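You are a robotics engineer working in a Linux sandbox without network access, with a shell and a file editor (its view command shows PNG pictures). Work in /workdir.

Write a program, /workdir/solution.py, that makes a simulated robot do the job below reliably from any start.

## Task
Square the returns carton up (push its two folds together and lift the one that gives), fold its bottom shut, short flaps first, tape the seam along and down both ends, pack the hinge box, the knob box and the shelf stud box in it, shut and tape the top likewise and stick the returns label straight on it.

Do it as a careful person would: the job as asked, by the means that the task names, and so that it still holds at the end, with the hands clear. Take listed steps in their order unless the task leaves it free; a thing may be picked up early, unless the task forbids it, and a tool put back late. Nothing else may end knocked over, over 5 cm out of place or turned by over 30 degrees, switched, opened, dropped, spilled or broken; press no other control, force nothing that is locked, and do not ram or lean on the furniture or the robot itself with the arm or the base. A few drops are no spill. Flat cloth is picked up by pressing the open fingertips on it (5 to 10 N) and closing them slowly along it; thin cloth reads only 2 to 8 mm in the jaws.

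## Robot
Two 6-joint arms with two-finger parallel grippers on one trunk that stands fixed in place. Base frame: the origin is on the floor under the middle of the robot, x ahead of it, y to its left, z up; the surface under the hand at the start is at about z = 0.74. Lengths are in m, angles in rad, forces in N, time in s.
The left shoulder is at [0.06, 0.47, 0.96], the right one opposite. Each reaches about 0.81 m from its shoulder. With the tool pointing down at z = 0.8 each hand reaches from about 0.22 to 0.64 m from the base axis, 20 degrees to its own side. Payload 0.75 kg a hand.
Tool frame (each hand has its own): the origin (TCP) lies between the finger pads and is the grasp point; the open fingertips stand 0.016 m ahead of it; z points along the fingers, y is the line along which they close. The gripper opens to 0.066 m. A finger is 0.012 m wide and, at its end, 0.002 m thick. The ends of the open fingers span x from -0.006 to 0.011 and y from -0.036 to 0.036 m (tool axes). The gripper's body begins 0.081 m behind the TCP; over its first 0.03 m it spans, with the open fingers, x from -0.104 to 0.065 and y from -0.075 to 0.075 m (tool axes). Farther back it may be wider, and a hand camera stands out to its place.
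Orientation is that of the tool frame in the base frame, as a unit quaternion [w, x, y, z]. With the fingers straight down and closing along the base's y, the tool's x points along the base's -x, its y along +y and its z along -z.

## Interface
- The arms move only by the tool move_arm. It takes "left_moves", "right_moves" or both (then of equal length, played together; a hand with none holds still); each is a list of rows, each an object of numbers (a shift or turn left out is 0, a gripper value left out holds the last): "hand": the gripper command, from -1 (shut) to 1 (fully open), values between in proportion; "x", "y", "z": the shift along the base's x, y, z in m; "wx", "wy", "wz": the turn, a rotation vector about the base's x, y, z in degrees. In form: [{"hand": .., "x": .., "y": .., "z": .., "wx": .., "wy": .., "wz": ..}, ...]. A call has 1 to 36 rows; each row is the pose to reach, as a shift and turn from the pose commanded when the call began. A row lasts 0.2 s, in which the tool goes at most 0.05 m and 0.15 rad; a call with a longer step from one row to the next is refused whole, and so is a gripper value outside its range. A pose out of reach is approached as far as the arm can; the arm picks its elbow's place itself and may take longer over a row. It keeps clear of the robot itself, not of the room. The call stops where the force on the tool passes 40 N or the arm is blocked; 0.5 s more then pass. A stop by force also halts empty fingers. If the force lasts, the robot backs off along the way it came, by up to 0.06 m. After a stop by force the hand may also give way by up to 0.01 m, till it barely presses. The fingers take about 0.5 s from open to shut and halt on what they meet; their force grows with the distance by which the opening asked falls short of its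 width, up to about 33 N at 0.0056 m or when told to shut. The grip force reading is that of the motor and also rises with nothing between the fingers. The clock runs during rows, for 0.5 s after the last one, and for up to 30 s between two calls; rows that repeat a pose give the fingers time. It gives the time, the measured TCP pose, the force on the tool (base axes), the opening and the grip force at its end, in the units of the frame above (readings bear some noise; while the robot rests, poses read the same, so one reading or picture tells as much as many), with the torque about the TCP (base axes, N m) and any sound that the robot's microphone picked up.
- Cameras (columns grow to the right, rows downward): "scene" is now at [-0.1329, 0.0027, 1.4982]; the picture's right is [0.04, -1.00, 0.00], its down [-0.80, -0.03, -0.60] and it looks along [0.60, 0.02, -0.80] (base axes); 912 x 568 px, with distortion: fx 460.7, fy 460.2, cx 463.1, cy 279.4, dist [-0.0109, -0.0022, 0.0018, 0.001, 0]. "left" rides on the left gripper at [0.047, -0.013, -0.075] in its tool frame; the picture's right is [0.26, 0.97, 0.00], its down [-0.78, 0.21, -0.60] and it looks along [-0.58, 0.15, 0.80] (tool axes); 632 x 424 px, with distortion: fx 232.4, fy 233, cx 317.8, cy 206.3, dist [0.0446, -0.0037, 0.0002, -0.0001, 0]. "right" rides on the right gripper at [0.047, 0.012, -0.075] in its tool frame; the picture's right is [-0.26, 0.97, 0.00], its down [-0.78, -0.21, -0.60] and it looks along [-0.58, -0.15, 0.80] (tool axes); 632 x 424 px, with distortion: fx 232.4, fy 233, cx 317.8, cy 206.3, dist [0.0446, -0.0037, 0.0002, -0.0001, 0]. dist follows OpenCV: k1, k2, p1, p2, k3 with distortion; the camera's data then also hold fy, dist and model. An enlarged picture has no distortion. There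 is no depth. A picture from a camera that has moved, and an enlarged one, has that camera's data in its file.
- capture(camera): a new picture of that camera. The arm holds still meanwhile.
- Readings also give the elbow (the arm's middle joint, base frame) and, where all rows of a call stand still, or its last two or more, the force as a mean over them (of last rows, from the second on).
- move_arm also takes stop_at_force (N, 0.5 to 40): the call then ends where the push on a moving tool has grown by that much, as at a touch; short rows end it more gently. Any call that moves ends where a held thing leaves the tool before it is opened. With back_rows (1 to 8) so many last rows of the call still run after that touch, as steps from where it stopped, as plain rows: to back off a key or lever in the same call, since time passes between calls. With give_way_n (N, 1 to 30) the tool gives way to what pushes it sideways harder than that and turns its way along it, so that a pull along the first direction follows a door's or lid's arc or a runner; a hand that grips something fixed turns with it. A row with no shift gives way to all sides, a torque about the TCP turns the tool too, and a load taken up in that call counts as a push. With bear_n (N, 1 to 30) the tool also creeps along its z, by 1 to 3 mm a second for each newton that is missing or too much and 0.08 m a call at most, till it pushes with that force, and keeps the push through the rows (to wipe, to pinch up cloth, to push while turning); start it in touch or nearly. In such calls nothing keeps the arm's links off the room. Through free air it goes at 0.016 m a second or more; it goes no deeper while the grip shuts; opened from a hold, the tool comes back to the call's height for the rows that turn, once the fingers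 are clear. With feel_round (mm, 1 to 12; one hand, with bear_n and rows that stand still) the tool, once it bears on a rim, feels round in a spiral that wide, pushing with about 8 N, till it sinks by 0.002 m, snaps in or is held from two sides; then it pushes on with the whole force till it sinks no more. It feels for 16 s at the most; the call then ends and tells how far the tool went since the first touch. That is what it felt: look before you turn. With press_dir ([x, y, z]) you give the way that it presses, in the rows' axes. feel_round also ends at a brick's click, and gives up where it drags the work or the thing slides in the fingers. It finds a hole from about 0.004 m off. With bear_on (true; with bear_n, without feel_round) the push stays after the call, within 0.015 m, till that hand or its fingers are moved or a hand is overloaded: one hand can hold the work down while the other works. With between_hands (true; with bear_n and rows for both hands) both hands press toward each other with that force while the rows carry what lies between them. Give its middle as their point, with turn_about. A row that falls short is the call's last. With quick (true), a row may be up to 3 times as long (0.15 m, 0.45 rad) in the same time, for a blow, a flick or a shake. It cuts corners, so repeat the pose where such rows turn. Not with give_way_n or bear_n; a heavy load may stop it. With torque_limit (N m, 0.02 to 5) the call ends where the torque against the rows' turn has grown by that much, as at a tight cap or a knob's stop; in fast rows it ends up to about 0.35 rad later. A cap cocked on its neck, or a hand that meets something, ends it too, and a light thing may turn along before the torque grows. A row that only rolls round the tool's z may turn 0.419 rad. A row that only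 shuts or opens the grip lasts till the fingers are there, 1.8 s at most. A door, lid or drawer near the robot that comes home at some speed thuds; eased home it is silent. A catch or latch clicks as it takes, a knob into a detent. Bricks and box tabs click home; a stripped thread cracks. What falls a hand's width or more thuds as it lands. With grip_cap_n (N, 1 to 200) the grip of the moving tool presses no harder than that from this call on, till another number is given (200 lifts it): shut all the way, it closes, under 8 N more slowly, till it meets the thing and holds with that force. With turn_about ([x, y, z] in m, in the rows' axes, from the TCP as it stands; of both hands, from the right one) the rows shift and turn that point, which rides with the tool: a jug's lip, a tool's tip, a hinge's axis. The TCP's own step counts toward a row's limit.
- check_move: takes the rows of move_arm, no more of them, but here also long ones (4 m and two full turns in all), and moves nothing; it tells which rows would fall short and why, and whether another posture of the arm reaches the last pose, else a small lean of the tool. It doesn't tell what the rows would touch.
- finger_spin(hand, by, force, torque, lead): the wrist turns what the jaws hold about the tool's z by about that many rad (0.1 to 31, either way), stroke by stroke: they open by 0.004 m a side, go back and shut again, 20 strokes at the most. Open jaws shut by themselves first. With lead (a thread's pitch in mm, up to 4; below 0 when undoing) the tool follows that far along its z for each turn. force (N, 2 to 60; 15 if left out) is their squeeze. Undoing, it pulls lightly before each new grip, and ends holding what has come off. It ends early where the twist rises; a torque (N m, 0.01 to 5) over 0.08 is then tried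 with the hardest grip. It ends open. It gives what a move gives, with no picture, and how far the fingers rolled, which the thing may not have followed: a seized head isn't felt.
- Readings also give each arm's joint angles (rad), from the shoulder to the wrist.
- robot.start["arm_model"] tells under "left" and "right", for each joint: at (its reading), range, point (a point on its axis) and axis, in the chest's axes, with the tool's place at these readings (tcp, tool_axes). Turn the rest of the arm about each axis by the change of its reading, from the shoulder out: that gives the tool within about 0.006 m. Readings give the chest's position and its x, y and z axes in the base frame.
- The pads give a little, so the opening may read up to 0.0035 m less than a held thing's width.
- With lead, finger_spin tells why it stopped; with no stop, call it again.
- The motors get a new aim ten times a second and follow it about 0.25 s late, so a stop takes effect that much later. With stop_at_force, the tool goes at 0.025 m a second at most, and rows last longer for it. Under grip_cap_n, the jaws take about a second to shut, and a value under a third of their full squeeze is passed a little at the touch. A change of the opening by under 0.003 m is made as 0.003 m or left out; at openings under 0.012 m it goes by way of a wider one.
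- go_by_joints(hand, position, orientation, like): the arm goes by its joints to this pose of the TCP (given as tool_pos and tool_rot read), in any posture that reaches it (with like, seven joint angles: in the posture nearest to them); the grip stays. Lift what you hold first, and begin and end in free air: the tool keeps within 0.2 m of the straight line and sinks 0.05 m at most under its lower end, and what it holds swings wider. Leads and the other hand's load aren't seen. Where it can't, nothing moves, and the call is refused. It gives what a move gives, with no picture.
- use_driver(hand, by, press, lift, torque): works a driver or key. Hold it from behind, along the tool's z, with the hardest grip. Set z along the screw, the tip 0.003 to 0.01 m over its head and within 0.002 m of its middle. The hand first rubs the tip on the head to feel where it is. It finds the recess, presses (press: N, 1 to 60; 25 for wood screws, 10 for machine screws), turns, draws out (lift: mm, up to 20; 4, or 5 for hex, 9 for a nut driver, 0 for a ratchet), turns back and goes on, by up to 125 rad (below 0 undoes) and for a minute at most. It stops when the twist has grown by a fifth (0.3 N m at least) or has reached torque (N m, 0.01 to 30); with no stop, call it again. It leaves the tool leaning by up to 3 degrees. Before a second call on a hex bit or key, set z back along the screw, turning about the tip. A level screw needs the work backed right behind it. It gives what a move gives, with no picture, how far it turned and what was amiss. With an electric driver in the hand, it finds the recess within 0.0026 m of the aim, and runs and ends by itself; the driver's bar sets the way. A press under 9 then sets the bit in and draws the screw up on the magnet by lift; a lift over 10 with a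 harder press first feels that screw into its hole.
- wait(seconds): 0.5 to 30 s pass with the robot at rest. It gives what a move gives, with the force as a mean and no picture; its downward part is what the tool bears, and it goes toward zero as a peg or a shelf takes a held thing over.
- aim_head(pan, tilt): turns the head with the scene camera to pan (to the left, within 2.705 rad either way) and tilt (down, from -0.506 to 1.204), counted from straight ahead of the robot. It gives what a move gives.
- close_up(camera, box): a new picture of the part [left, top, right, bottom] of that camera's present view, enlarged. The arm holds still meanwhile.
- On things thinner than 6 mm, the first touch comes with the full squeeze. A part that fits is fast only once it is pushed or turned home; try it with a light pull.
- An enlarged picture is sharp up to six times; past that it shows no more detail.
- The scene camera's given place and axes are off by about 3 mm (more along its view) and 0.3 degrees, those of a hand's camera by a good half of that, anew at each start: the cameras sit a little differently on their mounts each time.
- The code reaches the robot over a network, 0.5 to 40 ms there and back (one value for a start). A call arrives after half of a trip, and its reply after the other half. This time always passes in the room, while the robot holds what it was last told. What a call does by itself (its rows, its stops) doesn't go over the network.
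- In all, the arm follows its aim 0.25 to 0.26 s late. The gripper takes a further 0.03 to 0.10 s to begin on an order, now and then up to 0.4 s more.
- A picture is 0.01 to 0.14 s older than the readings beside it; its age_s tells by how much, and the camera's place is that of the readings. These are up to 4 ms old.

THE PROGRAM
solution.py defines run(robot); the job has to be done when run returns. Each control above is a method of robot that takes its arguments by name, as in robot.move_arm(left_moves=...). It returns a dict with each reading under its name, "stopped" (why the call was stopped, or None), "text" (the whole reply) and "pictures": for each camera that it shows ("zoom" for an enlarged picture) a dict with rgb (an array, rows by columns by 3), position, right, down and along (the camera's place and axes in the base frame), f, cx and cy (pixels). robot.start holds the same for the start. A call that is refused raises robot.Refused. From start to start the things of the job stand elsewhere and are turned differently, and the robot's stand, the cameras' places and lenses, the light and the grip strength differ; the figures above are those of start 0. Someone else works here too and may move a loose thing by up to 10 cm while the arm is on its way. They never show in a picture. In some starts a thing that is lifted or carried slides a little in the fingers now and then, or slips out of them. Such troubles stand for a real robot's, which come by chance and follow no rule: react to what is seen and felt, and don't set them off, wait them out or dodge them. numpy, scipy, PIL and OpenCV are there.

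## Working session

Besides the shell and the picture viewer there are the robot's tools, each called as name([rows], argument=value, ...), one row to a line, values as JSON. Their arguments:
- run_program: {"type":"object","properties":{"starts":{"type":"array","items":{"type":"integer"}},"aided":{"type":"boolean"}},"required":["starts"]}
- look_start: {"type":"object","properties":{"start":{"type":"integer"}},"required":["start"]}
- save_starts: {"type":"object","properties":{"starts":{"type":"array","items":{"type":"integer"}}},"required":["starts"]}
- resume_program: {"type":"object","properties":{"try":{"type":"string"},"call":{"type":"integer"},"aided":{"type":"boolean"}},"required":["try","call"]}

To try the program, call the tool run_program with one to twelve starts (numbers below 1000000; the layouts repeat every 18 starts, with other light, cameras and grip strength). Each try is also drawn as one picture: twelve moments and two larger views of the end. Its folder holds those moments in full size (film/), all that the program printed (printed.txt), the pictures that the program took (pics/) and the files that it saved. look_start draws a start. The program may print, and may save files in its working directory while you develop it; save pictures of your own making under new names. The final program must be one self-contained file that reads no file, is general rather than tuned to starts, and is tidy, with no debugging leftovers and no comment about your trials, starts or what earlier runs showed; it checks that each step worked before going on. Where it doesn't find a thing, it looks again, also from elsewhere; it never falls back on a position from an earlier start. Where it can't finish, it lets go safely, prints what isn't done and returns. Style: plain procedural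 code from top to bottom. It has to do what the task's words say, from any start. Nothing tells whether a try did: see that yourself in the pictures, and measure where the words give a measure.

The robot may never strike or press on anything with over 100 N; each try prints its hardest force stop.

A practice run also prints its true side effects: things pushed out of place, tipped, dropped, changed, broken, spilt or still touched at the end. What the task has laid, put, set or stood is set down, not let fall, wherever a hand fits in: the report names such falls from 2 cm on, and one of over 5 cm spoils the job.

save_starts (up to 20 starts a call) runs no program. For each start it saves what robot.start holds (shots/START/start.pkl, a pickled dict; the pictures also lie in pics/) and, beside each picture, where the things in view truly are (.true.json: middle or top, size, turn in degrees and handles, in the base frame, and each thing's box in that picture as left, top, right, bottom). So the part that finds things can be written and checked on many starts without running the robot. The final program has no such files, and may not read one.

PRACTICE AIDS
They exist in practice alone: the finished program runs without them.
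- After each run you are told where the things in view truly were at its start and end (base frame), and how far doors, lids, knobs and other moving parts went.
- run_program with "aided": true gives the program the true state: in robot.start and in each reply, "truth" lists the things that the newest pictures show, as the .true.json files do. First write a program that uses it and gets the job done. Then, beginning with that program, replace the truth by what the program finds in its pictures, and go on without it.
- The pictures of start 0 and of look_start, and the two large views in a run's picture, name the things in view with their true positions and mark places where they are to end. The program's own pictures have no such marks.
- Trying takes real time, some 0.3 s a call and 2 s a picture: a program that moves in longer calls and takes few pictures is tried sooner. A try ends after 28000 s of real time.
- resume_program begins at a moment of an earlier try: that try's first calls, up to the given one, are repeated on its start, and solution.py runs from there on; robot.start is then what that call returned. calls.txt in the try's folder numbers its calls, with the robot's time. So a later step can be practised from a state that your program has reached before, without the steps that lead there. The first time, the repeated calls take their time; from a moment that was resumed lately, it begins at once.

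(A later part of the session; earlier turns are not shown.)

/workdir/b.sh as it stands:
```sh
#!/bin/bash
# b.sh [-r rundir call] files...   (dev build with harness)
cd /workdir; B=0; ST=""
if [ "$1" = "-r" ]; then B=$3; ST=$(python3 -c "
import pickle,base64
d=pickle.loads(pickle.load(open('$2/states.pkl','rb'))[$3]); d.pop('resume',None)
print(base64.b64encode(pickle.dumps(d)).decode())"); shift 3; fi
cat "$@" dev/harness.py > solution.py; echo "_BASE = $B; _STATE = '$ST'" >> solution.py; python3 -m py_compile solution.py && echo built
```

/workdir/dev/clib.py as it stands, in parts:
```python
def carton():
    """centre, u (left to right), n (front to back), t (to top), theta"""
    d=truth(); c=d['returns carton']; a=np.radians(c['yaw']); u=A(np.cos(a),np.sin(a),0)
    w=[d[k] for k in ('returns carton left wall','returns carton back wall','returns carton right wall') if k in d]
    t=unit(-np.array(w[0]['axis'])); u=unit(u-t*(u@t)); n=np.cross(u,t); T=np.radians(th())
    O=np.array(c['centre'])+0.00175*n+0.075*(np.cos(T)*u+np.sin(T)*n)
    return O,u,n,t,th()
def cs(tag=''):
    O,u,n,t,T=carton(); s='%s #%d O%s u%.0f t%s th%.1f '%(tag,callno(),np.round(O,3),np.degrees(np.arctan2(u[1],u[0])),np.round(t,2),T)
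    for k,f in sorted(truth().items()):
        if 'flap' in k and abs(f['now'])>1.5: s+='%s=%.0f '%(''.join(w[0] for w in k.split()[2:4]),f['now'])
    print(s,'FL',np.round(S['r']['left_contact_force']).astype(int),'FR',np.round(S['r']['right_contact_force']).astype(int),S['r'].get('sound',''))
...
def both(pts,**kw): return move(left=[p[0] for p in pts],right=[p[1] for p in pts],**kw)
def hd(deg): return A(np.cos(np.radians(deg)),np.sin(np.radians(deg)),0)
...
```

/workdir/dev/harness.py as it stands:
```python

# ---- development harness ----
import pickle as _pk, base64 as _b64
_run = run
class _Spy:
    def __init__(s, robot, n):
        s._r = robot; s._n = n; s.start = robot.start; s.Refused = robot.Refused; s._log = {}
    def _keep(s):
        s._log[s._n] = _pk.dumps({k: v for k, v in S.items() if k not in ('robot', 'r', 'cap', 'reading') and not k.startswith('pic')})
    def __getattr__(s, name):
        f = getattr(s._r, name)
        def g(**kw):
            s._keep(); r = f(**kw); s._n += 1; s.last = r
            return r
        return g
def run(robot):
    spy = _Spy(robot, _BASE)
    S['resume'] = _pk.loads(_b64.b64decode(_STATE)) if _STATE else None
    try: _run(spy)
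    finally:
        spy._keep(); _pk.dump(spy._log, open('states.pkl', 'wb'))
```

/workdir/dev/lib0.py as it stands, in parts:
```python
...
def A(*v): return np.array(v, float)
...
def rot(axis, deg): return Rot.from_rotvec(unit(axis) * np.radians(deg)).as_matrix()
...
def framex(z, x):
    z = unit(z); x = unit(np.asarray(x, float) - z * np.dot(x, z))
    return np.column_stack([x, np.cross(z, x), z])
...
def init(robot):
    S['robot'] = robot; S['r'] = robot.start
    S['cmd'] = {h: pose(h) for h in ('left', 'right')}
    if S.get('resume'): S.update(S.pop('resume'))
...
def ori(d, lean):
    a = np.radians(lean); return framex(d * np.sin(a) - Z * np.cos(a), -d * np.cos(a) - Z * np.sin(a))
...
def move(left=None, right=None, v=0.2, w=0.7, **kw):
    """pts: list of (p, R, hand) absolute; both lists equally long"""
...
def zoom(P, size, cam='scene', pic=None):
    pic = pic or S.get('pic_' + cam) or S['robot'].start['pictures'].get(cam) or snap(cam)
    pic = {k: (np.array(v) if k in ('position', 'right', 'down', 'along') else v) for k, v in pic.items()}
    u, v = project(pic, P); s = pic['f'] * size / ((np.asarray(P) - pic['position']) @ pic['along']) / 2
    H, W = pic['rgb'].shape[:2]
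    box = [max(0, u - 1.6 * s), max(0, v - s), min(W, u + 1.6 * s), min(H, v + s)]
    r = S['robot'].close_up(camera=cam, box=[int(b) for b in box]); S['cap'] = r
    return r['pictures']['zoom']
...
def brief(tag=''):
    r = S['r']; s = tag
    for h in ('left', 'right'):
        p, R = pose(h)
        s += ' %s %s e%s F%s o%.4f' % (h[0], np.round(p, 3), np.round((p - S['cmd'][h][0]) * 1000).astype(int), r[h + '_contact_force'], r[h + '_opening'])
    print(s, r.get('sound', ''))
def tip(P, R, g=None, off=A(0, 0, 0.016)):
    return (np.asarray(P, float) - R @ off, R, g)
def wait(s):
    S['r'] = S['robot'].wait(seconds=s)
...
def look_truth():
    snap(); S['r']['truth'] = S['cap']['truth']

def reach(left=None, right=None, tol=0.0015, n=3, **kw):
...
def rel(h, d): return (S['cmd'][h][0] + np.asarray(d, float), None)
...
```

```bash
cd /workdir
cat > dev/e12.py <<'E'
def short_open(O,u,ang,r,lean=38,g=1):
    a=np.radians(ang); out=[]
    for s in (-1,1):
        H=O+Z*0.048+u*s*0.11; d=-u*s
        P=H+r*(d*np.sin(a)+Z*np.cos(a))+0.0035*(-d*np.cos(a)+Z*np.sin(a))
        k=np.clip((ang-30)/50,0,1)
        out.append(tip(P,ori(d,lean),g,A(-0.006+0.017*k,0,0.016)))
    return out
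def run(robot):
    init(robot); look_truth()
    O,u,n,t,T=carton()
    L,R=short_open(O,u,-20,0.062)
    move(left=(L[0]+Z*0.06,L[1],1),right=(R[0]+Z*0.06,R[1],1))
    reach(left=L,right=R); cs('pre'); brief()
    for ang,r in ((15,0.062),(35,0.06),(55,0.055),(75,0.05),(95,0.045),(115,0.043),(130,0.043),(140,0.045)):
        both([short_open(O,u,ang,r)],v=0.06); cs(str(ang))
        if ang==55: zoom(O+Z*0.05,0.3)
    brief(); zoom(O+Z*0.05,0.3)
    move(left=rel('left',Z*0.08-u*0.055),right=rel('right',Z*0.08+u*0.055),v=0.08); cs('up'); zoom(O+Z*0.05,0.3)
E
./b.sh -r runs/024_start0 100 dev/lib0.py dev/clib.py dev/e12.py
```

```text
built
```

resume_program(try="runs/024_start0", call=100, aided=true)

```text
start 0: the program ran to its end; ended at 132 s after 17 calls; force stops 0; side effects: none; picture: runs/025_start0/film.png
truly, at the start (base frame, m): returns carton middle [0.375, -0.132, 0.742], turned -90.0 degrees; hinge box middle [0.338, 0.208, 0.759], turned -56.0 degrees; returns carton inside top [0.331, -0.133, 0.818], turned -90.0 degrees; knob box middle [0.325, 0.058, 0.759], turned 24.0 degrees; shelf stud box middle [0.531, 0.038, 0.754], turned 117.0 degrees; returns label middle [0.523, 0.204, 0.815], turned -117.0 degrees; returns carton left wall middle [0.375, -0.097, 0.748], turned to 2.0 degrees (shut 90.0, open 0.0); returns carton left bottom flap middle [0.29, -0.098, 0.748], turned to 0.0 degrees (shut 90.0, open 0.0); returns carton front bottom flap middle [0.287, -0.133, 0.742], turned to 0.0 degrees (shut 90.0, open 0.0); label feeder middle [0.546, 0.193, 0.777], turned -117.0 degrees; returns carton left top flap middle [0.46, -0.097, 0.748], turned to 0.0 degrees (shut 90.0, open 0.0); returns carton front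 top flap middle [0.464, -0.132, 0.742], turned to 0.0 degrees (shut 90.0, open 0.0); returns carton back wall middle [0.376, -0.282, 0.751], turned to 178.0 degrees (shut 90.0, open 0.0); returns carton back bottom flap middle [0.288, -0.283, 0.751], turned to 0.0 degrees (shut 90.0, open 0.0); returns carton back top flap middle [0.465, -0.282, 0.751], turned to 0.0 degrees (shut 90.0, open 0.0)
truly, at the end (base frame, m): returns carton middle [0.291, -0.043, 0.866], turned -90.0 degrees; hinge box middle [0.301, 0.423, 0.759], turned 0.0 degrees; returns carton inside top [0.368, -0.042, 0.911], turned -90.0 degrees; knob box middle [0.292, 0.335, 0.759], turned 0.0 degrees; returns label middle [0.523, 0.204, 0.815], turned -117.0 degrees; returns carton left bottom flap middle [0.366, 0.032, 0.93], turned to 64.0 degrees (shut 90.0, open 0.0); returns carton right bottom flap middle [0.37, -0.124, 0.931], turned to 61.8 degrees (shut 90.0, open 0.0); returns carton left wall middle [0.368, 0.066, 0.866], turned to 87.4 degrees (shut 90.0, open 0.0); returns carton right wall middle [0.369, -0.157, 0.866], turned to 87.4 degrees (shut 90.0, open 0.0); returns carton front bottom flap middle [0.292, -0.043, 0.955], turned to 0.4 degrees (shut 90.0, open 0.0); returns carton back bottom flap middle [0.454, -0.048, 0.954], turned to -14.2 degrees (shut 90.0, open 0.0); returns carton back wall middle [0.445, -0.048, 0.866], turned to 92.6 degrees (shut 90.0, open 0.0); returns carton left top flap middle [0.368, 0.066, 0.782], turned to 0.5 degrees (shut 90.0, open 0.0); returns carton right top flap middle [0.369, -0.157, 0.782], turned to 0.0 degrees (shut 90.0, open 0.0); returns carton front top flap middle [0.293, -0.043, 0.778], turned to 1.7 degrees (shut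 90.0, open 0.0); returns carton back top flap middle [0.445, -0.048, 0.778], turned to -0.0 degrees (shut 90.0, open 0.0)
truly, parts that move: returns carton left wall turns from 90 (shut) to 0 (open) degrees: 2 at the start, 2 to 135 on the way, 87.4 at the end; returns carton left bottom flap turns from 90 (shut) to 0 (open) degrees: 0 at the start, -12 to 123.1 on the way, 64 at the end; returns carton front bottom flap turns from 90 (shut) to 0 (open) degrees: 0 at the start, 0 to 0.4 on the way, 0.4 at the end; returns carton left top flap turns from 90 (shut) to 0 (open) degrees: 0 at the start, 0 to 0.5 on the way, 0.5 at the end; returns carton front top flap turns from 90 (shut) to 0 (open) degrees: 0 at the start, 0 to 2.8 on the way, 1.7 at the end; returns carton back wall turns from 90 (shut) to 0 (open) degrees: 178 at the start, 45 to 178 on the way, 92.6 at the end; returns carton back bottom flap turns from 90 (shut) to 0 (open) degrees: 0 at the start, -14.2 to 0 on the way, -14.2 at the end; returns carton back top flap turns from 90 (shut) to 0 (open) degrees: 0 at the start, 0 to 1.9 on the way, -0 at the end
pre #105 O[ 0.369 -0.048  0.866] u-90 t[-0. -0. -1.] th88.4 bb=-14  FL [2 0 1] FR [0 0 1] 
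 l [0.369 0.101 0.979] e[ 0 -1  5] F[1.5, 0.3, 1.1] o0.0656 r [ 0.368 -0.198  0.979] e[-1  2  5] F[-0.4, 0.5, 1.4] o0.0660 
15 #106 O[ 0.37  -0.048  0.866] u-90 t[-0. -0. -1.] th88.0 bb=-14 lb=4 rb=5  FL [-3  4  0] FR [-2 -4 -1] 
35 #107 O[ 0.37  -0.047  0.866] u-90 t[-0. -0. -1.] th88.2 bb=-14 lb=22 rb=23  FL [-2  9  2] FR [-3 -6  2] 
55 #108 O[ 0.37  -0.047  0.866] u-90 t[-0. -0. -1.] th88.2 bb=-14 lb=48 rb=46  FL [-2  8  2] FR [-3 -6  3] 
75 #110 O[ 0.37  -0.047  0.866] u-90 t[-0. -0. -1.] th88.2 bb=-14 lb=70 rb=66  FL [-3  8  4] FR [-2 -6  3] 
95 #111 O[ 0.371 -0.047  0.866] u-90 t[-0. -0. -1.] th87.6 bb=-14 bt=2 lb=84 rb=80  FL [1 4 5] FR [ 0 -3  5] 
115 #112 O[ 0.368 -0.047  0.866] u-90 t[-0. -0. -1.] th87.6 bb=-14 lb=100 rb=95  FL [ 1 -1  5] FR [ 2 -1  6] 
130 #113 O[ 0.368 -0.047  0.866] u-90 t[-0. -0. -1.] th87.8 bb=-14 ft=3 lb=114 rb=110  FL [ 0 -3  4] FR [1 3 4] 
140 #114 O[ 0.368 -0.047  0.866] u-90 t[-0. -0. -1.] th87.8 bb=-14 ft=3 lb=123 rb=120  FL [ 1 -2  5] FR [0 3 5] 
 l [0.364 0.025 0.911] e[-5 -6 10] F[0.8, -2.4, 4.6] o0.0656 r [ 0.367 -0.122  0.912] e[-1  6 11] F[-0.1, 2.7, 4.9] o0.0660 
up #116 O[ 0.368 -0.046  0.866] u-90 t[-0. -0. -1.] th87.4 bb=-14 ft=2 lb=64 rb=62  FL [ 4 -2 -1] FR [ 1  0 -2]
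```

```bash
cd /workdir
cat > dev/e13.py <<'E'
def long_open(O,u,ang,r,leans=(50,0),g=1,dy=0.0):
    a=np.radians(ang); out=[]; n=np.cross(Z,u)
    for s,lean in zip((-1,1),leans):
        H=O+Z*0.05+n*s*0.075+u*dy; d=-n*s
        P=H+r*(d*np.sin(a)+Z*np.cos(a))+0.0035*(-d*np.cos(a)+Z*np.sin(a))
        if s<0: out.append(tip(P,ori(d,lean),g,A(-0.006+0.017*np.clip((ang-20)/50,0,1),0,0.016)))
        else: out.append(tip(P,rot(Z,180)@ori(-d,0)@rot(Z,180) if False else rot(u,lean)@framex(-Z,d),g,A(0.011,0,0.016)))
    return out
def run(robot):
    init(robot); look_truth()
    O,u,n,t,T=carton()
    L,R=long_open(O,u,-30,0.062)
    move(left=rel('left',A(-0.05,0.05,0.06)),right=rel('right',A(0,-0.02,0.06)))
    move(left=(L[0]+Z*0.06,L[1],1),right=(R[0]+Z*0.07,R[1],1))
    reach(left=L,right=R); cs('pre'); brief()
    for ang,r in ((0,0.062),(15,0.062),(30,0.06),(45,0.055),(60,0.05),(75,0.045),(90,0.04),(100,0.04)):
        r=both([long_open(O,u,ang,r)],v=0.06); cs(str(ang))
        if ang in(30,60): zoom(O+Z*0.05,0.25)
        if r['stopped']: break
    brief(); zoom(O+Z*0.05,0.25)
E
./b.sh -r runs/025_start0 116 dev/lib0.py dev/clib.py dev/e13.py
```

```text
built
```

resume_program(try="runs/025_start0", call=116, aided=true)

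```text
start 0: the program ran to its end; ended at 149 s after 18 calls; force stops 0; side effects: rt carton back is still touched; rt carton back bottom is still touched; rt carton right bottom is still touched; rt carton front bottom is still touched; picture: runs/026_start0/film.png
truly, at the start (base frame, m): returns carton middle [0.375, -0.132, 0.742], turned -90.0 degrees; hinge box middle [0.338, 0.208, 0.759], turned -56.0 degrees; returns carton inside top [0.331, -0.133, 0.818], turned -90.0 degrees; knob box middle [0.325, 0.058, 0.759], turned 24.0 degrees; shelf stud box middle [0.531, 0.038, 0.754], turned 117.0 degrees; returns label middle [0.523, 0.204, 0.815], turned -117.0 degrees; returns carton left wall middle [0.375, -0.097, 0.748], turned to 2.0 degrees (shut 90.0, open 0.0); returns carton left bottom flap middle [0.29, -0.098, 0.748], turned to 0.0 degrees (shut 90.0, open 0.0); returns carton front bottom flap middle [0.287, -0.133, 0.742], turned to 0.0 degrees (shut 90.0, open 0.0); label feeder middle [0.546, 0.193, 0.777], turned -117.0 degrees; returns carton left top flap middle [0.46, -0.097, 0.748], turned to 0.0 degrees (shut 90.0, open 0.0); returns carton front top flap middle [0.464, -0.132, 0.742], turned to 0.0 degrees (shut 90.0, open 0.0); returns carton back wall middle [0.376, -0.282, 0.751], turned to 178.0 degrees (shut 90.0, open 0.0); returns carton back bottom flap middle [0.288, -0.283, 0.751], turned to 0.0 degrees (shut 90.0, open 0.0); returns carton back top flap middle [0.465, -0.282, 0.751], turned to 0.0 degrees (shut 90.0, open 0.0)
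truly, at the end (base frame, m): returns carton middle [0.409, -0.005, 0.866], turned -152.0 degrees; hinge box middle [0.301, 0.423, 0.759], turned 0.0 degrees; returns carton inside top [0.445, -0.073, 0.91], turned -152.0 degrees; knob box middle [0.292, 0.335, 0.759], turned 0.0 degrees; returns label middle [0.523, 0.204, 0.815], turned -117.0 degrees; returns carton right bottom flap middle [0.376, -0.11, 0.93], turned to 61.7 degrees (shut 90.0, open 0.0); returns carton front bottom flap middle [0.411, -0.009, 0.954], turned to 5.8 degrees (shut 90.0, open 0.0); returns carton right wall middle [0.346, -0.126, 0.865], turned to 89.8 degrees (shut 90.0, open 0.0); returns carton back bottom flap middle [0.482, -0.144, 0.954], turned to -4.6 degrees (shut 90.0, open 0.0); returns carton back wall middle [0.481, -0.141, 0.865], turned to 90.2 degrees (shut 90.0, open 0.0); returns carton right top flap middle [0.346, -0.125, 0.78], turned to 0.0 degrees (shut 90.0, open 0.0); returns carton left bottom flap middle [0.513, -0.037, 0.929], turned to 64.0 degrees (shut 90.0, open 0.0); returns carton back top flap middle [0.477, -0.134, 0.777], turned to 12.2 degrees (shut 90.0, open 0.0); returns carton front top flap middle [0.406, 0.001, 0.777], turned to -10.1 degrees (shut 90.0, open 0.0); returns carton left wall middle [0.544, -0.021, 0.865], turned to 89.8 degrees (shut 90.0, open 0.0); returns carton left top flap middle [0.543, -0.021, 0.78], turned to 0.5 degrees (shut 90.0, open 0.0)
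truly, parts that move: returns carton left wall turns from 90 (shut) to 0 (open) degrees: 2 at the start, 2 to 89.8 on the way, 89.8 at the end; returns carton left bottom flap turns from 90 (shut) to 0 (open) degrees: 0 at the start, 0 to 123.1 on the way, 64 at the end; returns carton front bottom flap turns from 90 (shut) to 0 (open) degrees: 0 at the start, 0 to 5.8 on the way, 5.8 at the end; returns carton left top flap turns from 90 (shut) to 0 (open) degrees: 0 at the start, 0 to 0.5 on the way, 0.5 at the end; returns carton front top flap turns from 90 (shut) to 0 (open) degrees: 0 at the start, -10.1 to 2.8 on the way, -10.1 at the end; returns carton back wall turns from 90 (shut) to 0 (open) degrees: 178 at the start, 90.2 to 178 on the way, 90.2 at the end; returns carton back bottom flap turns from 90 (shut) to 0 (open) degrees: 0 at the start, -23.5 to 5.3 on the way, -4.6 at the end; returns carton back top flap turns from 90 (shut) to 0 (open) degrees: 0 at the start, -3 to 12.2 on the way, 12.2 at the end
ight hand out of reach, approached as far as the arm can: row 1 (row 1: the arm is stretched; short by 0.013 m and 0.07 rad)']
pre #123 O[ 0.373 -0.007  0.874] u-108 t[-0.09  0.03 -1.  ] th87.5 bb=-24 lb=64 rb=62  FL [0 2 0] FR [0 0 2] 
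 l [ 0.244 -0.044  0.973] e[19 43 -4] F[0.0, 2.0, -0.1] o0.0656 r [ 0.474 -0.07   0.983] e[-63 -84  -9] F[0.4, -0.5, 1.8] o0.0660 
LIMIT right [0.528 0.007 0.992] [0.78 1.03 0.   0.27 0.07 2.05 1.36] 0.744
LIMIT right [0.519 0.    0.992] [0.78 1.02 0.   0.27 0.06 2.03 1.29] 0.729
LIMIT right [ 0.51  -0.006  0.992] [0.79 1.01 0.   0.27 0.04 2.02 1.22] 0.715
LIMIT right [ 0.501 -0.013  0.993] [0.79 1.   0.   0.27 0.03 2.   1.15] 0.7
LIMIT right [ 0.492 -0.02   0.993] [0.8  0.99 0.   0.27 0.02 1.98 1.08] 0.686
LIMIT right [ 0.484 -0.026  0.993] [0.8  0.98 0.   0.27 0.01 1.97 1.02] 0.671
LIMIT right [ 0.475 -0.033  0.993] [0.81 0.97 0.   0.27 0.01 1.95 0.95] 0.656
LIMIT right [ 0.466 -0.04   0.994] [0.81 0.96 0.   0.27 0.   1.93 0.88] 0.641
LIMIT right [ 0.457 -0.046  0.994] [ 0.82  0.95  0.    0.27 -0.    1.92  0.82] 0.626
0 #124 O[ 0.397 -0.033  0.866] u-126 t[-0. -0. -1.] th87.5 bb=-11 lb=64 rb=62  FL [ 0 -4  0] FR [4 3 0] 
LIMIT right [ 0.449 -0.046  0.993] [ 0.83  0.95  0.    0.27 -0.    1.92  0.83] 0.621
LIMIT right [ 0.441 -0.046  0.993] [ 0.84  0.95  0.    0.27 -0.    1.92  0.84] 0.615
15 #125 O[ 0.418 -0.042  0.866] u-138 t[-0. -0. -1.] th87.8 bb=-6 lb=64 rb=62  FL [-1  4 -1] FR [6 2 1] 
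LIMIT right [ 0.434 -0.046  0.989] [ 0.85  0.95  0.    0.27 -0.    1.92  0.85] 0.61
LIMIT right [ 0.427 -0.046  0.986] [ 0.86  0.91  0.    0.35 -0.    1.87  0.86] 0.604
30 #126 O[ 0.431 -0.054  0.866] u-149 t[-0. -0. -1.] th89.4 fb=5 lb=64 rb=62  FL [-4  8  0] FR [ 6 -1  3] 
45 #128 O[ 0.438 -0.061  0.866] u-152 t[-0. -0. -1.] th89.8 bb=5 bt=2 fb=6 lb=64 rb=62  FL [-8 12  7] FR [ 8 -4  5] 
60 #129 O[ 0.441 -0.066  0.866] u-152 t[-0. -0. -1.] th89.8 bb=5 bt=6 fb=6 ft=-4 lb=64 rb=62  FL [-10  14  12] FR [ 9 -8  9] 
75 #131 O[ 0.443 -0.069  0.866] u-152 t[-0. -0. -1.] th89.8 bb=5 bt=9 fb=6 ft=-7 lb=64 rb=62  FL [-13  16  17] FR [  8 -12  11] 
90 #132 O[ 0.445 -0.072  0.866] u-152 t[-0. -0. -1.] th89.8 bb=5 bt=12 fb=6 ft=-10 lb=64 rb=62  FL [-12  13  20] FR [  7 -13  12] 
100 #133 O[ 0.445 -0.073  0.866] u-152 t[-0. -0. -1.] th89.8 bb=-5 bt=12 fb=6 ft=-10 lb=64 rb=62  FL [-13  14  23] FR [  6 -16  15] 
 l [ 0.332 -0.015  0.966] e[ 4 31 35] F[-12.7, 14.0, 23.2] o0.0640 r [ 0.381 -0.16   0.933] e[ -33 -113    5] F[5.5, -16.2, 15.4] o0.0660
```

```bash
cd /workdir
cat > dev/e14.py <<'E'
def short_open(O,u,ang,r,lean=38,g=1):
    a=np.radians(ang); out=[]
    for s in (-1,1):
        H=O+Z*0.048+u*s*0.11; d=-u*s
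        P=H+r*(d*np.sin(a)+Z*np.cos(a))+0.0035*(-d*np.cos(a)+Z*np.sin(a))
        k=np.clip((ang-30)/50,0,1)
        out.append(tip(P,ori(d,lean),g,A(-0.006+0.017*k,0,0.016)))
    return out
def run(robot):
    init(robot); look_truth()
    O,u,n,t,T=carton()
    up=lambda: (both([short_open(O,u,100,0.04),short_open(O,u,70,0.045),short_open(O,u,35,0.06)],v=0.1), cs('  released'))
    both([short_open(O,u,45,0.06)]); 
    both([short_open(O,u,75,0.05),short_open(O,u,110,0.045),short_open(O,u,135,0.045)],v=0.08); cs('hold'); wait(20); cs('held'); up()
    wait(10); cs('waited')
    for k in range(2):
        both([short_open(O,u,75,0.05),short_open(O,u,110,0.045),short_open(O,u,135,0.045)],v=0.08); cs('again'); up()
    for ang,lean in ((150,32),(165,26),(180,22)):
        both([short_open(O,u,75,0.05),short_open(O,u,110,0.042),short_open(O,u,135,0.04,34),short_open(O,u,ang,0.042,lean)],v=0.08); cs('deep')
        if ang==165: zoom(O+Z*0.05,0.25)
        up()
E
./b.sh -r runs/025_start0 116 dev/lib0.py dev/clib.py dev/e14.py
```

```text
built
```

resume_program(try="runs/025_start0", call=116, aided=true)

```text
start 0: the program ran to its end; ended at 188 s after 17 calls; force stops 0; side effects: none; picture: runs/027_start0/film.png
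truly, at the start (base frame, m): returns carton middle [0.375, -0.132, 0.742], turned -90.0 degrees; hinge box middle [0.338, 0.208, 0.759], turned -56.0 degrees; returns carton inside top [0.331, -0.133, 0.818], turned -90.0 degrees; knob box middle [0.325, 0.058, 0.759], turned 24.0 degrees; shelf stud box middle [0.531, 0.038, 0.754], turned 117.0 degrees; returns label middle [0.523, 0.204, 0.815], turned -117.0 degrees; returns carton left wall middle [0.375, -0.097, 0.748], turned to 2.0 degrees (shut 90.0, open 0.0); returns carton left bottom flap middle [0.29, -0.098, 0.748], turned to 0.0 degrees (shut 90.0, open 0.0); returns carton front bottom flap middle [0.287, -0.133, 0.742], turned to 0.0 degrees (shut 90.0, open 0.0); label feeder middle [0.546, 0.193, 0.777], turned -117.0 degrees; returns carton left top flap middle [0.46, -0.097, 0.748], turned to 0.0 degrees (shut 90.0, open 0.0); returns carton front top flap middle [0.464, -0.132, 0.742], turned to 0.0 degrees (shut 90.0, open 0.0); returns carton back wall middle [0.376, -0.282, 0.751], turned to 178.0 degrees (shut 90.0, open 0.0); returns carton back bottom flap middle [0.288, -0.283, 0.751], turned to 0.0 degrees (shut 90.0, open 0.0); returns carton back top flap middle [0.465, -0.282, 0.751], turned to 0.0 degrees (shut 90.0, open 0.0)
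truly, at the end (base frame, m): returns carton middle [0.294, -0.04, 0.866], turned -89.0 degrees; hinge box middle [0.301, 0.423, 0.759], turned 0.0 degrees; returns carton inside top [0.37, -0.039, 0.911], turned -89.0 degrees; knob box middle [0.292, 0.335, 0.759], turned 0.0 degrees; shelf stud box middle [0.531, 0.038, 0.754], turned 117.0 degrees; returns label middle [0.523, 0.204, 0.815], turned -117.0 degrees; returns carton left bottom flap middle [0.368, 0.032, 0.919], turned to 80.8 degrees (shut 90.0, open 0.0); returns carton right bottom flap middle [0.373, -0.117, 0.92], turned to 79.8 degrees (shut 90.0, open 0.0); returns carton left wall middle [0.369, 0.07, 0.866], turned to 87.4 degrees (shut 90.0, open 0.0); returns carton right wall middle [0.372, -0.154, 0.866], turned to 87.4 degrees (shut 90.0, open 0.0); returns carton front bottom flap middle [0.293, -0.04, 0.955], turned to -1.5 degrees (shut 90.0, open 0.0); returns carton back bottom flap middle [0.457, -0.044, 0.954], turned to -14.3 degrees (shut 90.0, open 0.0); returns carton back wall middle [0.447, -0.044, 0.866], turned to 92.6 degrees (shut 90.0, open 0.0); returns carton left top flap middle [0.369, 0.069, 0.782], turned to 0.5 degrees (shut 90.0, open 0.0); returns carton right top flap middle [0.372, -0.154, 0.782], turned to 0.0 degrees (shut 90.0, open 0.0); returns carton front top flap middle [0.295, -0.04, 0.778], turned to 2.0 degrees (shut 90.0, open 0.0)
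truly, parts that move: returns carton left wall turns from 90 (shut) to 0 (open) degrees: 2 at the start, 2 to 89.7 on the way, 87.4 at the end; returns carton left bottom flap turns from 90 (shut) to 0 (open) degrees: 0 at the start, 0 to 146.7 on the way, 80.8 at the end; returns carton front bottom flap turns from 90 (shut) to 0 (open) degrees: 0 at the start, -1.5 to 0.4 on the way, -1.5 at the end; returns carton left top flap turns from 90 (shut) to 0 (open) degrees: 0 at the start, 0 to 0.5 on the way, 0.5 at the end; returns carton front top flap turns from 90 (shut) to 0 (open) degrees: 0 at the start, 0 to 5.5 on the way, 2 at the end; returns carton back wall turns from 90 (shut) to 0 (open) degrees: 178 at the start, 90.2 to 178 on the way, 92.6 at the end; returns carton back bottom flap turns from 90 (shut) to 0 (open) degrees: 0 at the start, -14.3 to 0 on the way, -14.3 at the end; returns carton back top flap turns from 90 (shut) to 0 (open) degrees: 0 at the start, 0 to 0 on the way, 0 at the end
hold #119 O[ 0.37  -0.046  0.866] u-90 t[-0. -0. -1.] th87.4 bb=-14 ft=2 lb=120 rb=101  FL [ 1 -3  4] FR [ 2  1 17] 
held #120 O[ 0.37  -0.046  0.866] u-90 t[-0. -0. -1.] th87.4 bb=-14 ft=2 lb=120 rb=101  FL [ 1 -2  4] FR [ 2  0 16] 
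  released #121 O[ 0.369 -0.046  0.866] u-90 t[-0. -0. -1.] th87.4 bb=-14 ft=2 lb=69 rb=62  FL [ 4 -2 -1] FR [ 1  0 -1] 
waited #122 O[ 0.369 -0.046  0.866] u-90 t[-0. -0. -1.] th87.4 bb=-14 ft=2 lb=69 rb=62  FL [ 4 -3 -1] FR [ 0  1 -2] 
again #123 O[ 0.371 -0.045  0.866] u-90 t[-0. -0. -1.] th87.4 bb=-14 lb=122 rb=102  FL [ 0 -3  4] FR [ 2  0 18] 
  released #124 O[ 0.37  -0.045  0.866] u-90 t[-0. -0. -1.] th87.4 bb=-14 lb=70 rb=62  FL [ 3 -3 -1] FR [ 0  0 -3] 
again #125 O[ 0.372 -0.044  0.866] u-89 t[-0. -0. -1.] th87.4 bb=-14 ft=2 lb=119 rb=102  FL [ 2 -2  5] FR [ 1  0 16] 
  released #126 O[ 0.37  -0.044  0.866] u-89 t[-0. -0. -1.] th87.4 bb=-14 ft=2 lb=70 rb=62  FL [ 2 -2 -1] FR [ 0  0 -2] 
deep #127 O[ 0.371 -0.043  0.866] u-89 t[-0. -0. -1.] th87.4 bb=-14 ft=2 lb=134 rb=128  FL [ 0 -2  3] FR [2 3 5] 
  released #128 O[ 0.371 -0.043  0.866] u-89 t[-0. -0. -1.] th87.4 bb=-14 ft=2 lb=73 rb=66  FL [ 3 -4 -1] FR [ 0  0 -2] 
deep #129 O[ 0.371 -0.041  0.867] u-89 t[-0. -0. -1.] th89.7 bb=-14 ft=2 lb=142 rb=144  FL [-2  1  4] FR [-3  1  3] 
  released #131 O[ 0.371 -0.041  0.866] u-89 t[-0. -0. -1.] th88.9 bb=-14 lb=77 rb=76  FL [ 2 -2 -2] FR [ 0  0 -2] 
deep #132 O[ 0.367 -0.042  0.867] u-89 t[-0.   -0.01 -1.  ] th87.7 bb=-14 ft=6 lb=147 rb=146  FL [  0 -10   4] FR [-2  8  8] 
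  released #133 O[ 0.371 -0.042  0.866] u-89 t[-0. -0. -1.] th87.4 bb=-14 ft=2 lb=81 rb=80  FL [ 3 -2 -1] FR [ 0  0 -2]
```

```bash
cd /workdir
cat tools/ortho0.py; cat tools/ortho.py | head -50
```

```text
import pickle,sys,numpy as np,cv2
exec(open('/workdir/tools/ortho.py').read().split('res=')[0])
res=0.004
X,Y=np.meshgrid(np.arange(0.92,0.04,-res),np.arange(0.68,-0.84,-res),indexing='ij')
P=np.stack([X,Y,0*X+0.74],-1); ims=[]
for k in range(18):
    p=pickle.load(open(f'/workdir/shots/{k}/start.pkl','rb'))['pictures']['scene']
    u,v=proj(p,P); im=cv2.remap(p['rgb'],u.astype('f'),v.astype('f'),cv2.INTER_LINEAR)[...,::-1].copy()
    px=lambda x,y:(int((0.68-y)/res),int((0.92-x)/res))
    for x in np.arange(0.1,0.9,0.1):
        for y in np.arange(-0.8,0.61,0.1): cv2.circle(im,px(x,y),2 if abs(y)<.01 or abs(x-.4)<.01 else 1,(255,0,0),-1)
    cv2.putText(im,str(k),(5,20),0,0.6,(0,255,255),2); ims.append(im)
while len(ims)%5: ims.append(ims[0]*0)
cv2.imwrite('/workdir/m.png',np.vstack([np.hstack(ims[i:i+5]) for i in range(0,len(ims),5)]))
import pickle,glob,sys,numpy as np,cv2
def proj(p,P):
    d=P-np.array(p['position']); z=d@np.array(p['along']); x=d@np.array(p['right'])/z; y=d@np.array(p['down'])/z
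    if 'dist' in p:
        k1,k2,p1,p2,k3=p['dist']; r=x*x+y*y; f=1+k1*r+k2*r*r
        x,y=x*f+2*p1*x*y+p2*(r+2*x*x),y*f+p1*(r+2*y*y)+2*p2*x*y
    return p['cx']+p['f']*x,p['cy']+p.get('fy',p['f'])*y
res=0.0025
X,Y=np.meshgrid(np.arange(0.92,0.0,-res),np.arange(0.62,-0.88,-res),indexing='ij')
P=np.stack([X,Y,0*X+0.74],-1)
ims=[]
for d in sys.argv[1:]:
    o=pickle.load(open(d+'/survey.pkl','rb')); p=o[0][0]
    u,v=proj(p,P); im=cv2.remap(p['rgb'],u.astype('f'),v.astype('f'),cv2.INTER_LINEAR)[...,::-1].copy()
    px=lambda x,y:(int((0.62-y)/res),int((0.92-x)/res))
    for y in (0.47,-0.47): cv2.circle(im,px(0.06,y),int(0.6/res),(0,0,255),1)
    for x in np.arange(0.1,0.9,0.1):
        for y in np.arange(-0.8,0.61,0.1): cv2.circle(im,px(x,y),2 if abs(y)<.01 or abs(x-.4)<.01 else 1,(255,0,0),-1)
    cv2.putText(im,d[-8:],(5,20),0,0.6,(0,255,255),2); ims.append(im)
    print(d[-7:],{t['name']:(t['centre'][:2],t['yaw']) for q,tt in o for t in tt if t['name'] in('leaflet','blue tape gun')})
while len(ims)%3: ims.append(ims[0]*0)
cv2.imwrite('/workdir/m.png',np.vstack([np.hstack(ims[i:i+3]) for i in range(0,len(ims),3)]))
```

```bash
cd /workdir; python3 tools/ortho0.py
```

```text
(no output)
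```

View /workdir/m.png

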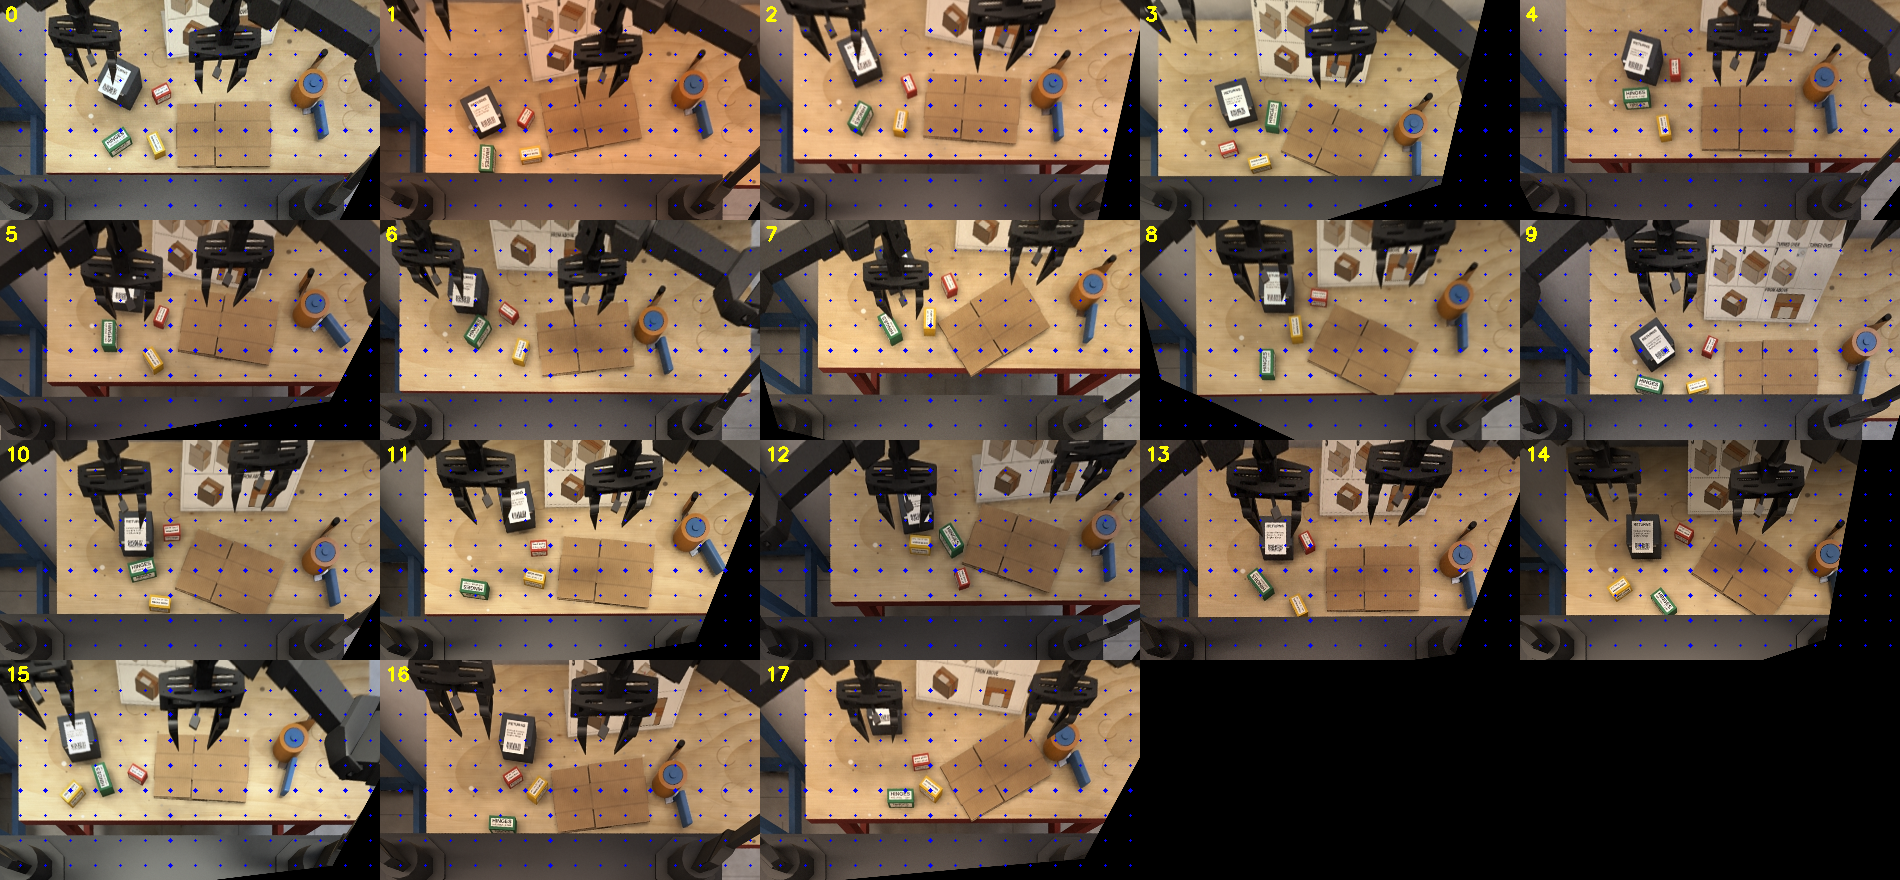

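```bash
cd /workdir; cat >> dev/clib.py <<'E'
def flap_pair(O,d,half,ang,r,lean=38,g=1,top=0.048):
    """d: direction from the left flap to the right flap"""
    a=np.radians(ang); out=[]
    for s in (-1,1):
        H=O+Z*top+d*s*half; e=-d*s
        P=H+r*(e*np.sin(a)+Z*np.cos(a))+0.0035*(-e*np.cos(a)+Z*np.sin(a))
        k=np.clip((ang-30)/50,0,1)
        out.append(tip(P,ori(e,lean),g,A(-0.006+0.017*k,0,0.016)))
    return out
def spin_pair(O,az,gap,z,k,lean=50):
    u=hd(az); n=np.cross(Z,u); c=A(O[0],O[1],z); w=0.0785+gap
    return tip(c-u*0.085+n*w,ori(hd(-108+18*k),lean),-1),tip(c+u*0.085-n*w,ori(hd(65+25*k),lean),-1)
E
cat > dev/e15.py <<'E'
def run(robot):
    init(robot); look_truth()
    O,u,n,t,T=carton(); F=lambda *a: flap_pair(O,u,0.11,*a)
    for hold in (30,30):
        both([F(75,0.05),F(110,0.042),F(135,0.04,34),F(178,0.042,22)],v=0.08); cs('deep'); t0=time.time(); wait(hold); print('real',time.time()-t0)
        both([F(100,0.04),F(70,0.045),F(35,0.06)],v=0.1); cs('  released')
    move(left=rel('left',A(0,0.08,0.03)),right=rel('right',A(0,-0.08,0.03)))
    O,u,n,t,T=carton()
    L,R=spin_pair(O,-90,0.025,0.85,0)
    move(left=[(L[0]+A(0,0.08,0.1),L[1],-1),(L[0]+A(0,0.06,0.0),L[1])],right=[(R[0]+A(0,-0.08,0.1),R[1],-1),(R[0]+A(0,-0.06,0.0),R[1])]); reach(left=L,right=R); cs('pre')
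    for az in (-90,-60,-30,0):
        both([spin_pair(O,a,0,0.85,(a+90)/90) for a in ([az] if az==-90 else [az-15,az])],v=0.08); cs(str(az))
    both([spin_pair(O,0,0.04,0.85,1)]); cs('off'); zoom(O+Z*0.05,0.3)
    move(left=rel('left',Z*0.12),right=rel('right',Z*0.12))
    O,u,n,t,T=carton(); d=-n; G=lambda *a: flap_pair(O,d,0.075,*a,top=0.05)
    L,R=G(-35,0.064,45); reach(left=L,right=R); cs('pre')
    for ang,r in ((0,0.064),(20,0.062),(35,0.06),(50,0.056),(65,0.052),(80,0.048),(95,0.045),(105,0.045)):
        r=both([G(ang,r,45+ang/10)],v=0.06); cs(str(ang))
        if r['stopped']: break
    zoom(O+Z*0.05,0.3)
E
./b.sh -r runs/027_start0 133 dev/lib0.py dev/clib.py dev/e15.py
```

```text
built
```

resume_program(try="runs/027_start0", call=133, aided=true)

```text
start 0: the program ran to its end; ended at 283 s after 33 calls; force stops 0; side effects: rt carton back bottom is still touched; rt carton front bottom is still touched; picture: runs/028_start0/film.png
truly, at the start (base frame, m): returns carton middle [0.375, -0.132, 0.742], turned -90.0 degrees; hinge box middle [0.338, 0.208, 0.759], turned -56.0 degrees; returns carton inside top [0.331, -0.133, 0.818], turned -90.0 degrees; knob box middle [0.325, 0.058, 0.759], turned 24.0 degrees; shelf stud box middle [0.531, 0.038, 0.754], turned 117.0 degrees; returns label middle [0.523, 0.204, 0.815], turned -117.0 degrees; returns carton left wall middle [0.375, -0.097, 0.748], turned to 2.0 degrees (shut 90.0, open 0.0); returns carton left bottom flap middle [0.29, -0.098, 0.748], turned to 0.0 degrees (shut 90.0, open 0.0); returns carton front bottom flap middle [0.287, -0.133, 0.742], turned to 0.0 degrees (shut 90.0, open 0.0); label feeder middle [0.546, 0.193, 0.777], turned -117.0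 degrees; returns carton left top flap middle [0.46, -0.097, 0.748], turned to 0.0 degrees (shut 90.0, open 0.0); returns carton front top flap middle [0.464, -0.132, 0.742], turned to 0.0 degrees (shut 90.0, open 0.0); returns carton back wall middle [0.376, -0.282, 0.751], turned to 178.0 degrees (shut 90.0, open 0.0); returns carton back bottom flap middle [0.288, -0.283, 0.751], turned to 0.0 degrees (shut 90.0, open 0.0); returns carton back top flap middle [0.465, -0.282, 0.751], turned to 0.0 degrees (shut 90.0, open 0.0)
truly, at the end (base frame, m): returns carton middle [0.377, -0.094, 0.866], turned 2.0 degrees; hinge box middle [0.301, 0.423, 0.759], turned 0.0 degrees; returns carton inside top [0.375, -0.017, 0.911], turned 2.0 degrees; knob box middle [0.292, 0.335, 0.759], turned 0.0 degrees; shelf stud box middle [0.531, 0.038, 0.754], turned 117.0 degrees; returns label middle [0.523, 0.204, 0.815], turned -117.0 degrees; returns carton front bottom flap middle [0.376, -0.059, 0.934], turned to 64.2 degrees (shut 90.0, open 0.0); returns carton back bottom flap middle [0.38, 0.022, 0.917], turned to 89.6 degrees (shut 90.0, open 0.0); returns carton left bottom flap middle [0.304, -0.02, 0.911], turned to 92.7 degrees (shut 90.0, open 0.0); returns carton right bottom flap middle [0.452, -0.013, 0.912], turned to 92.1 degrees (shut 90.0, open 0.0); returns carton back wall middle [0.379, 0.06, 0.866], turned to 92.6 degrees (shut 90.0, open 0.0); returns carton left wall middle [0.266, -0.02, 0.866], turned to 87.4 degrees (shut 90.0, open 0.0); returns carton right wall middle [0.49, -0.014, 0.866], turned to 87.4 degrees (shut 90.0, open 0.0); returns carton back top flap middle [0.379, 0.055, 0.778], turned to 7.3 degrees (shut 90.0, open 0.0);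 returns carton front top flap middle [0.377, -0.096, 0.778], turned to -3.3 degrees (shut 90.0, open 0.0); returns carton left top flap middle [0.266, -0.02, 0.781], turned to 0.5 degrees (shut 90.0, open 0.0)
truly, parts that move: returns carton left wall turns from 90 (shut) to 0 (open) degrees: 2 at the start, 2 to 89.7 on the way, 87.4 at the end; returns carton left bottom flap turns from 90 (shut) to 0 (open) degrees: 0 at the start, 0 to 147.9 on the way, 92.7 at the end; returns carton front bottom flap turns from 90 (shut) to 0 (open) degrees: 0 at the start, -2.6 to 64.2 on the way, 64.2 at the end; returns carton left top flap turns from 90 (shut) to 0 (open) degrees: 0 at the start, 0 to 0.5 on the way, 0.5 at the end; returns carton front top flap turns from 90 (shut) to 0 (open) degrees: 0 at the start, -4 to 5.5 on the way, -3.3 at the end; returns carton back wall turns from 90 (shut) to 0 (open) degrees: 178 at the start, 90.2 to 178 on the way, 92.6 at the end; returns carton back bottom flap turns from 90 (shut) to 0 (open) degrees: 0 at the start, -14.3 to 89.6 on the way, 89.6 at the end; returns carton back top flap turns from 90 (shut) to 0 (open) degrees: 0 at the start, 0 to 8 on the way, 7.3 at the end
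deep #135 O[ 0.368 -0.04   0.869] u-89 t[-0.   -0.02 -1.  ] th87.8 bb=-14 fb=-2 ft=4 lb=148 rb=144  FL [ 0 -7  7] FR [-2  4 13] 
real 26.38031315803528
  released #137 O[ 0.369 -0.042  0.866] u-89 t[-0. -0. -1.] th87.4 bb=-14 ft=2 lb=96 rb=96  FL [ 2 -1 -2] FR [ 0  0 -2] 
deep #138 O[ 0.366 -0.039  0.868] u-88 t[-0.   -0.02 -1.  ] th87.3 bb=-14 fb=-2 ft=5 lb=148 rb=145  FL [ 0 -7  7] FR [-2  4 11] 
real 26.144412994384766
  released #140 O[ 0.367 -0.039  0.866] u-88 t[-0. -0. -1.] th87.4 bb=-14 lb=96 rb=97  FL [ 3 -3 -1] FR [ 0  0 -2] 
pre #146 O[ 0.367 -0.039  0.866] u-88 t[-0. -0. -1.] th87.4 bb=-14 ft=2 lb=96 rb=97  FL [0 0 0] FR [-2 -2  1] 
-90 #147 O[ 0.368 -0.039  0.866] u-87 t[-0. -0. -1.] th87.4 lb=96 rb=97  FL [ 5 -3 -1] FR [-2 -2  1] 
-60 #148 O[ 0.369 -0.043  0.866] u-61 t[-0. -0. -1.] th87.4 lb=94 rb=94  FL [ 4 -2 -2] FR [-2 -1  0] 
-30 #149 O[ 0.369 -0.038  0.866] u-29 t[-0. -0. -1.] th87.4 lb=94 rb=94  FL [ 4 -2 -2] FR [-3 -1  1] 
0 #150 O[ 0.373 -0.036  0.866] u2 t[-0. -0. -1.] th87.4 bb=-14 lb=94 rb=94  FL [ 2 -2 -2] FR [-4 -3  1] 
off #151 O[ 0.373 -0.036  0.866] u2 t[-0. -0. -1.] th87.4 bb=-14 lb=94 rb=94  FL [ 3 -2 -2] FR [ 4  1 -3] 
pre #157 O[ 0.373 -0.036  0.866] u2 t[-0. -0. -1.] th87.4 bb=-14 lb=94 rb=94  FL [-3  2  0] FR [1 2 0] 
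0 #158 O[ 0.375 -0.041  0.866] u0 t[-0. -0. -1.] th87.4 bb=-14 lb=93 rb=93  FL [-2  4  0] FR [-2 -2 -1] 
20 #159 O[ 0.375 -0.035  0.867] u1 t[-0. -0. -1.] th87.4 bb=8 fb=8 lb=93 rb=93  FL [-3  6  1] FR [-2 -6  0] 
35 #160 O[ 0.376 -0.028  0.866] u1 t[-0. -0. -1.] th87.4 bb=33 bt=3 fb=12 lb=93 rb=93  FL [-3  9  2] FR [-1 -9  2] 
50 #161 O[ 0.378 -0.026  0.866] u0 t[-0. -0. -1.] th87.4 bb=51 bt=2 fb=25 lb=93 rb=93  FL [-4 11  4] FR [ -1 -10   4] 
65 #162 O[ 0.378 -0.025  0.866] u1 t[-0. -0. -1.] th87.4 bb=65 bt=3 fb=40 lb=93 rb=93  FL [-2  9  4] FR [ 0 -9  5] 
80 #163 O[ 0.379 -0.018  0.866] u1 t[-0. -0. -1.] th87.4 bb=74 bt=7 fb=42 ft=-3 lb=93 rb=93  FL [2 4 6] FR [ 2 -8  9] 
95 #164 O[ 0.378 -0.016  0.866] u2 t[-0. -0. -1.] th87.4 bb=83 bt=8 fb=53 ft=-4 lb=93 rb=92  FL [1 1 4] FR [ 6 -3 12] 
105 #165 O[ 0.378 -0.017  0.866] u2 t[-0. -0. -1.] th87.4 bb=89 bt=7 fb=64 ft=-3 lb=93 rb=92  FL [1 0 5] FR [ 6 -2 11]
```

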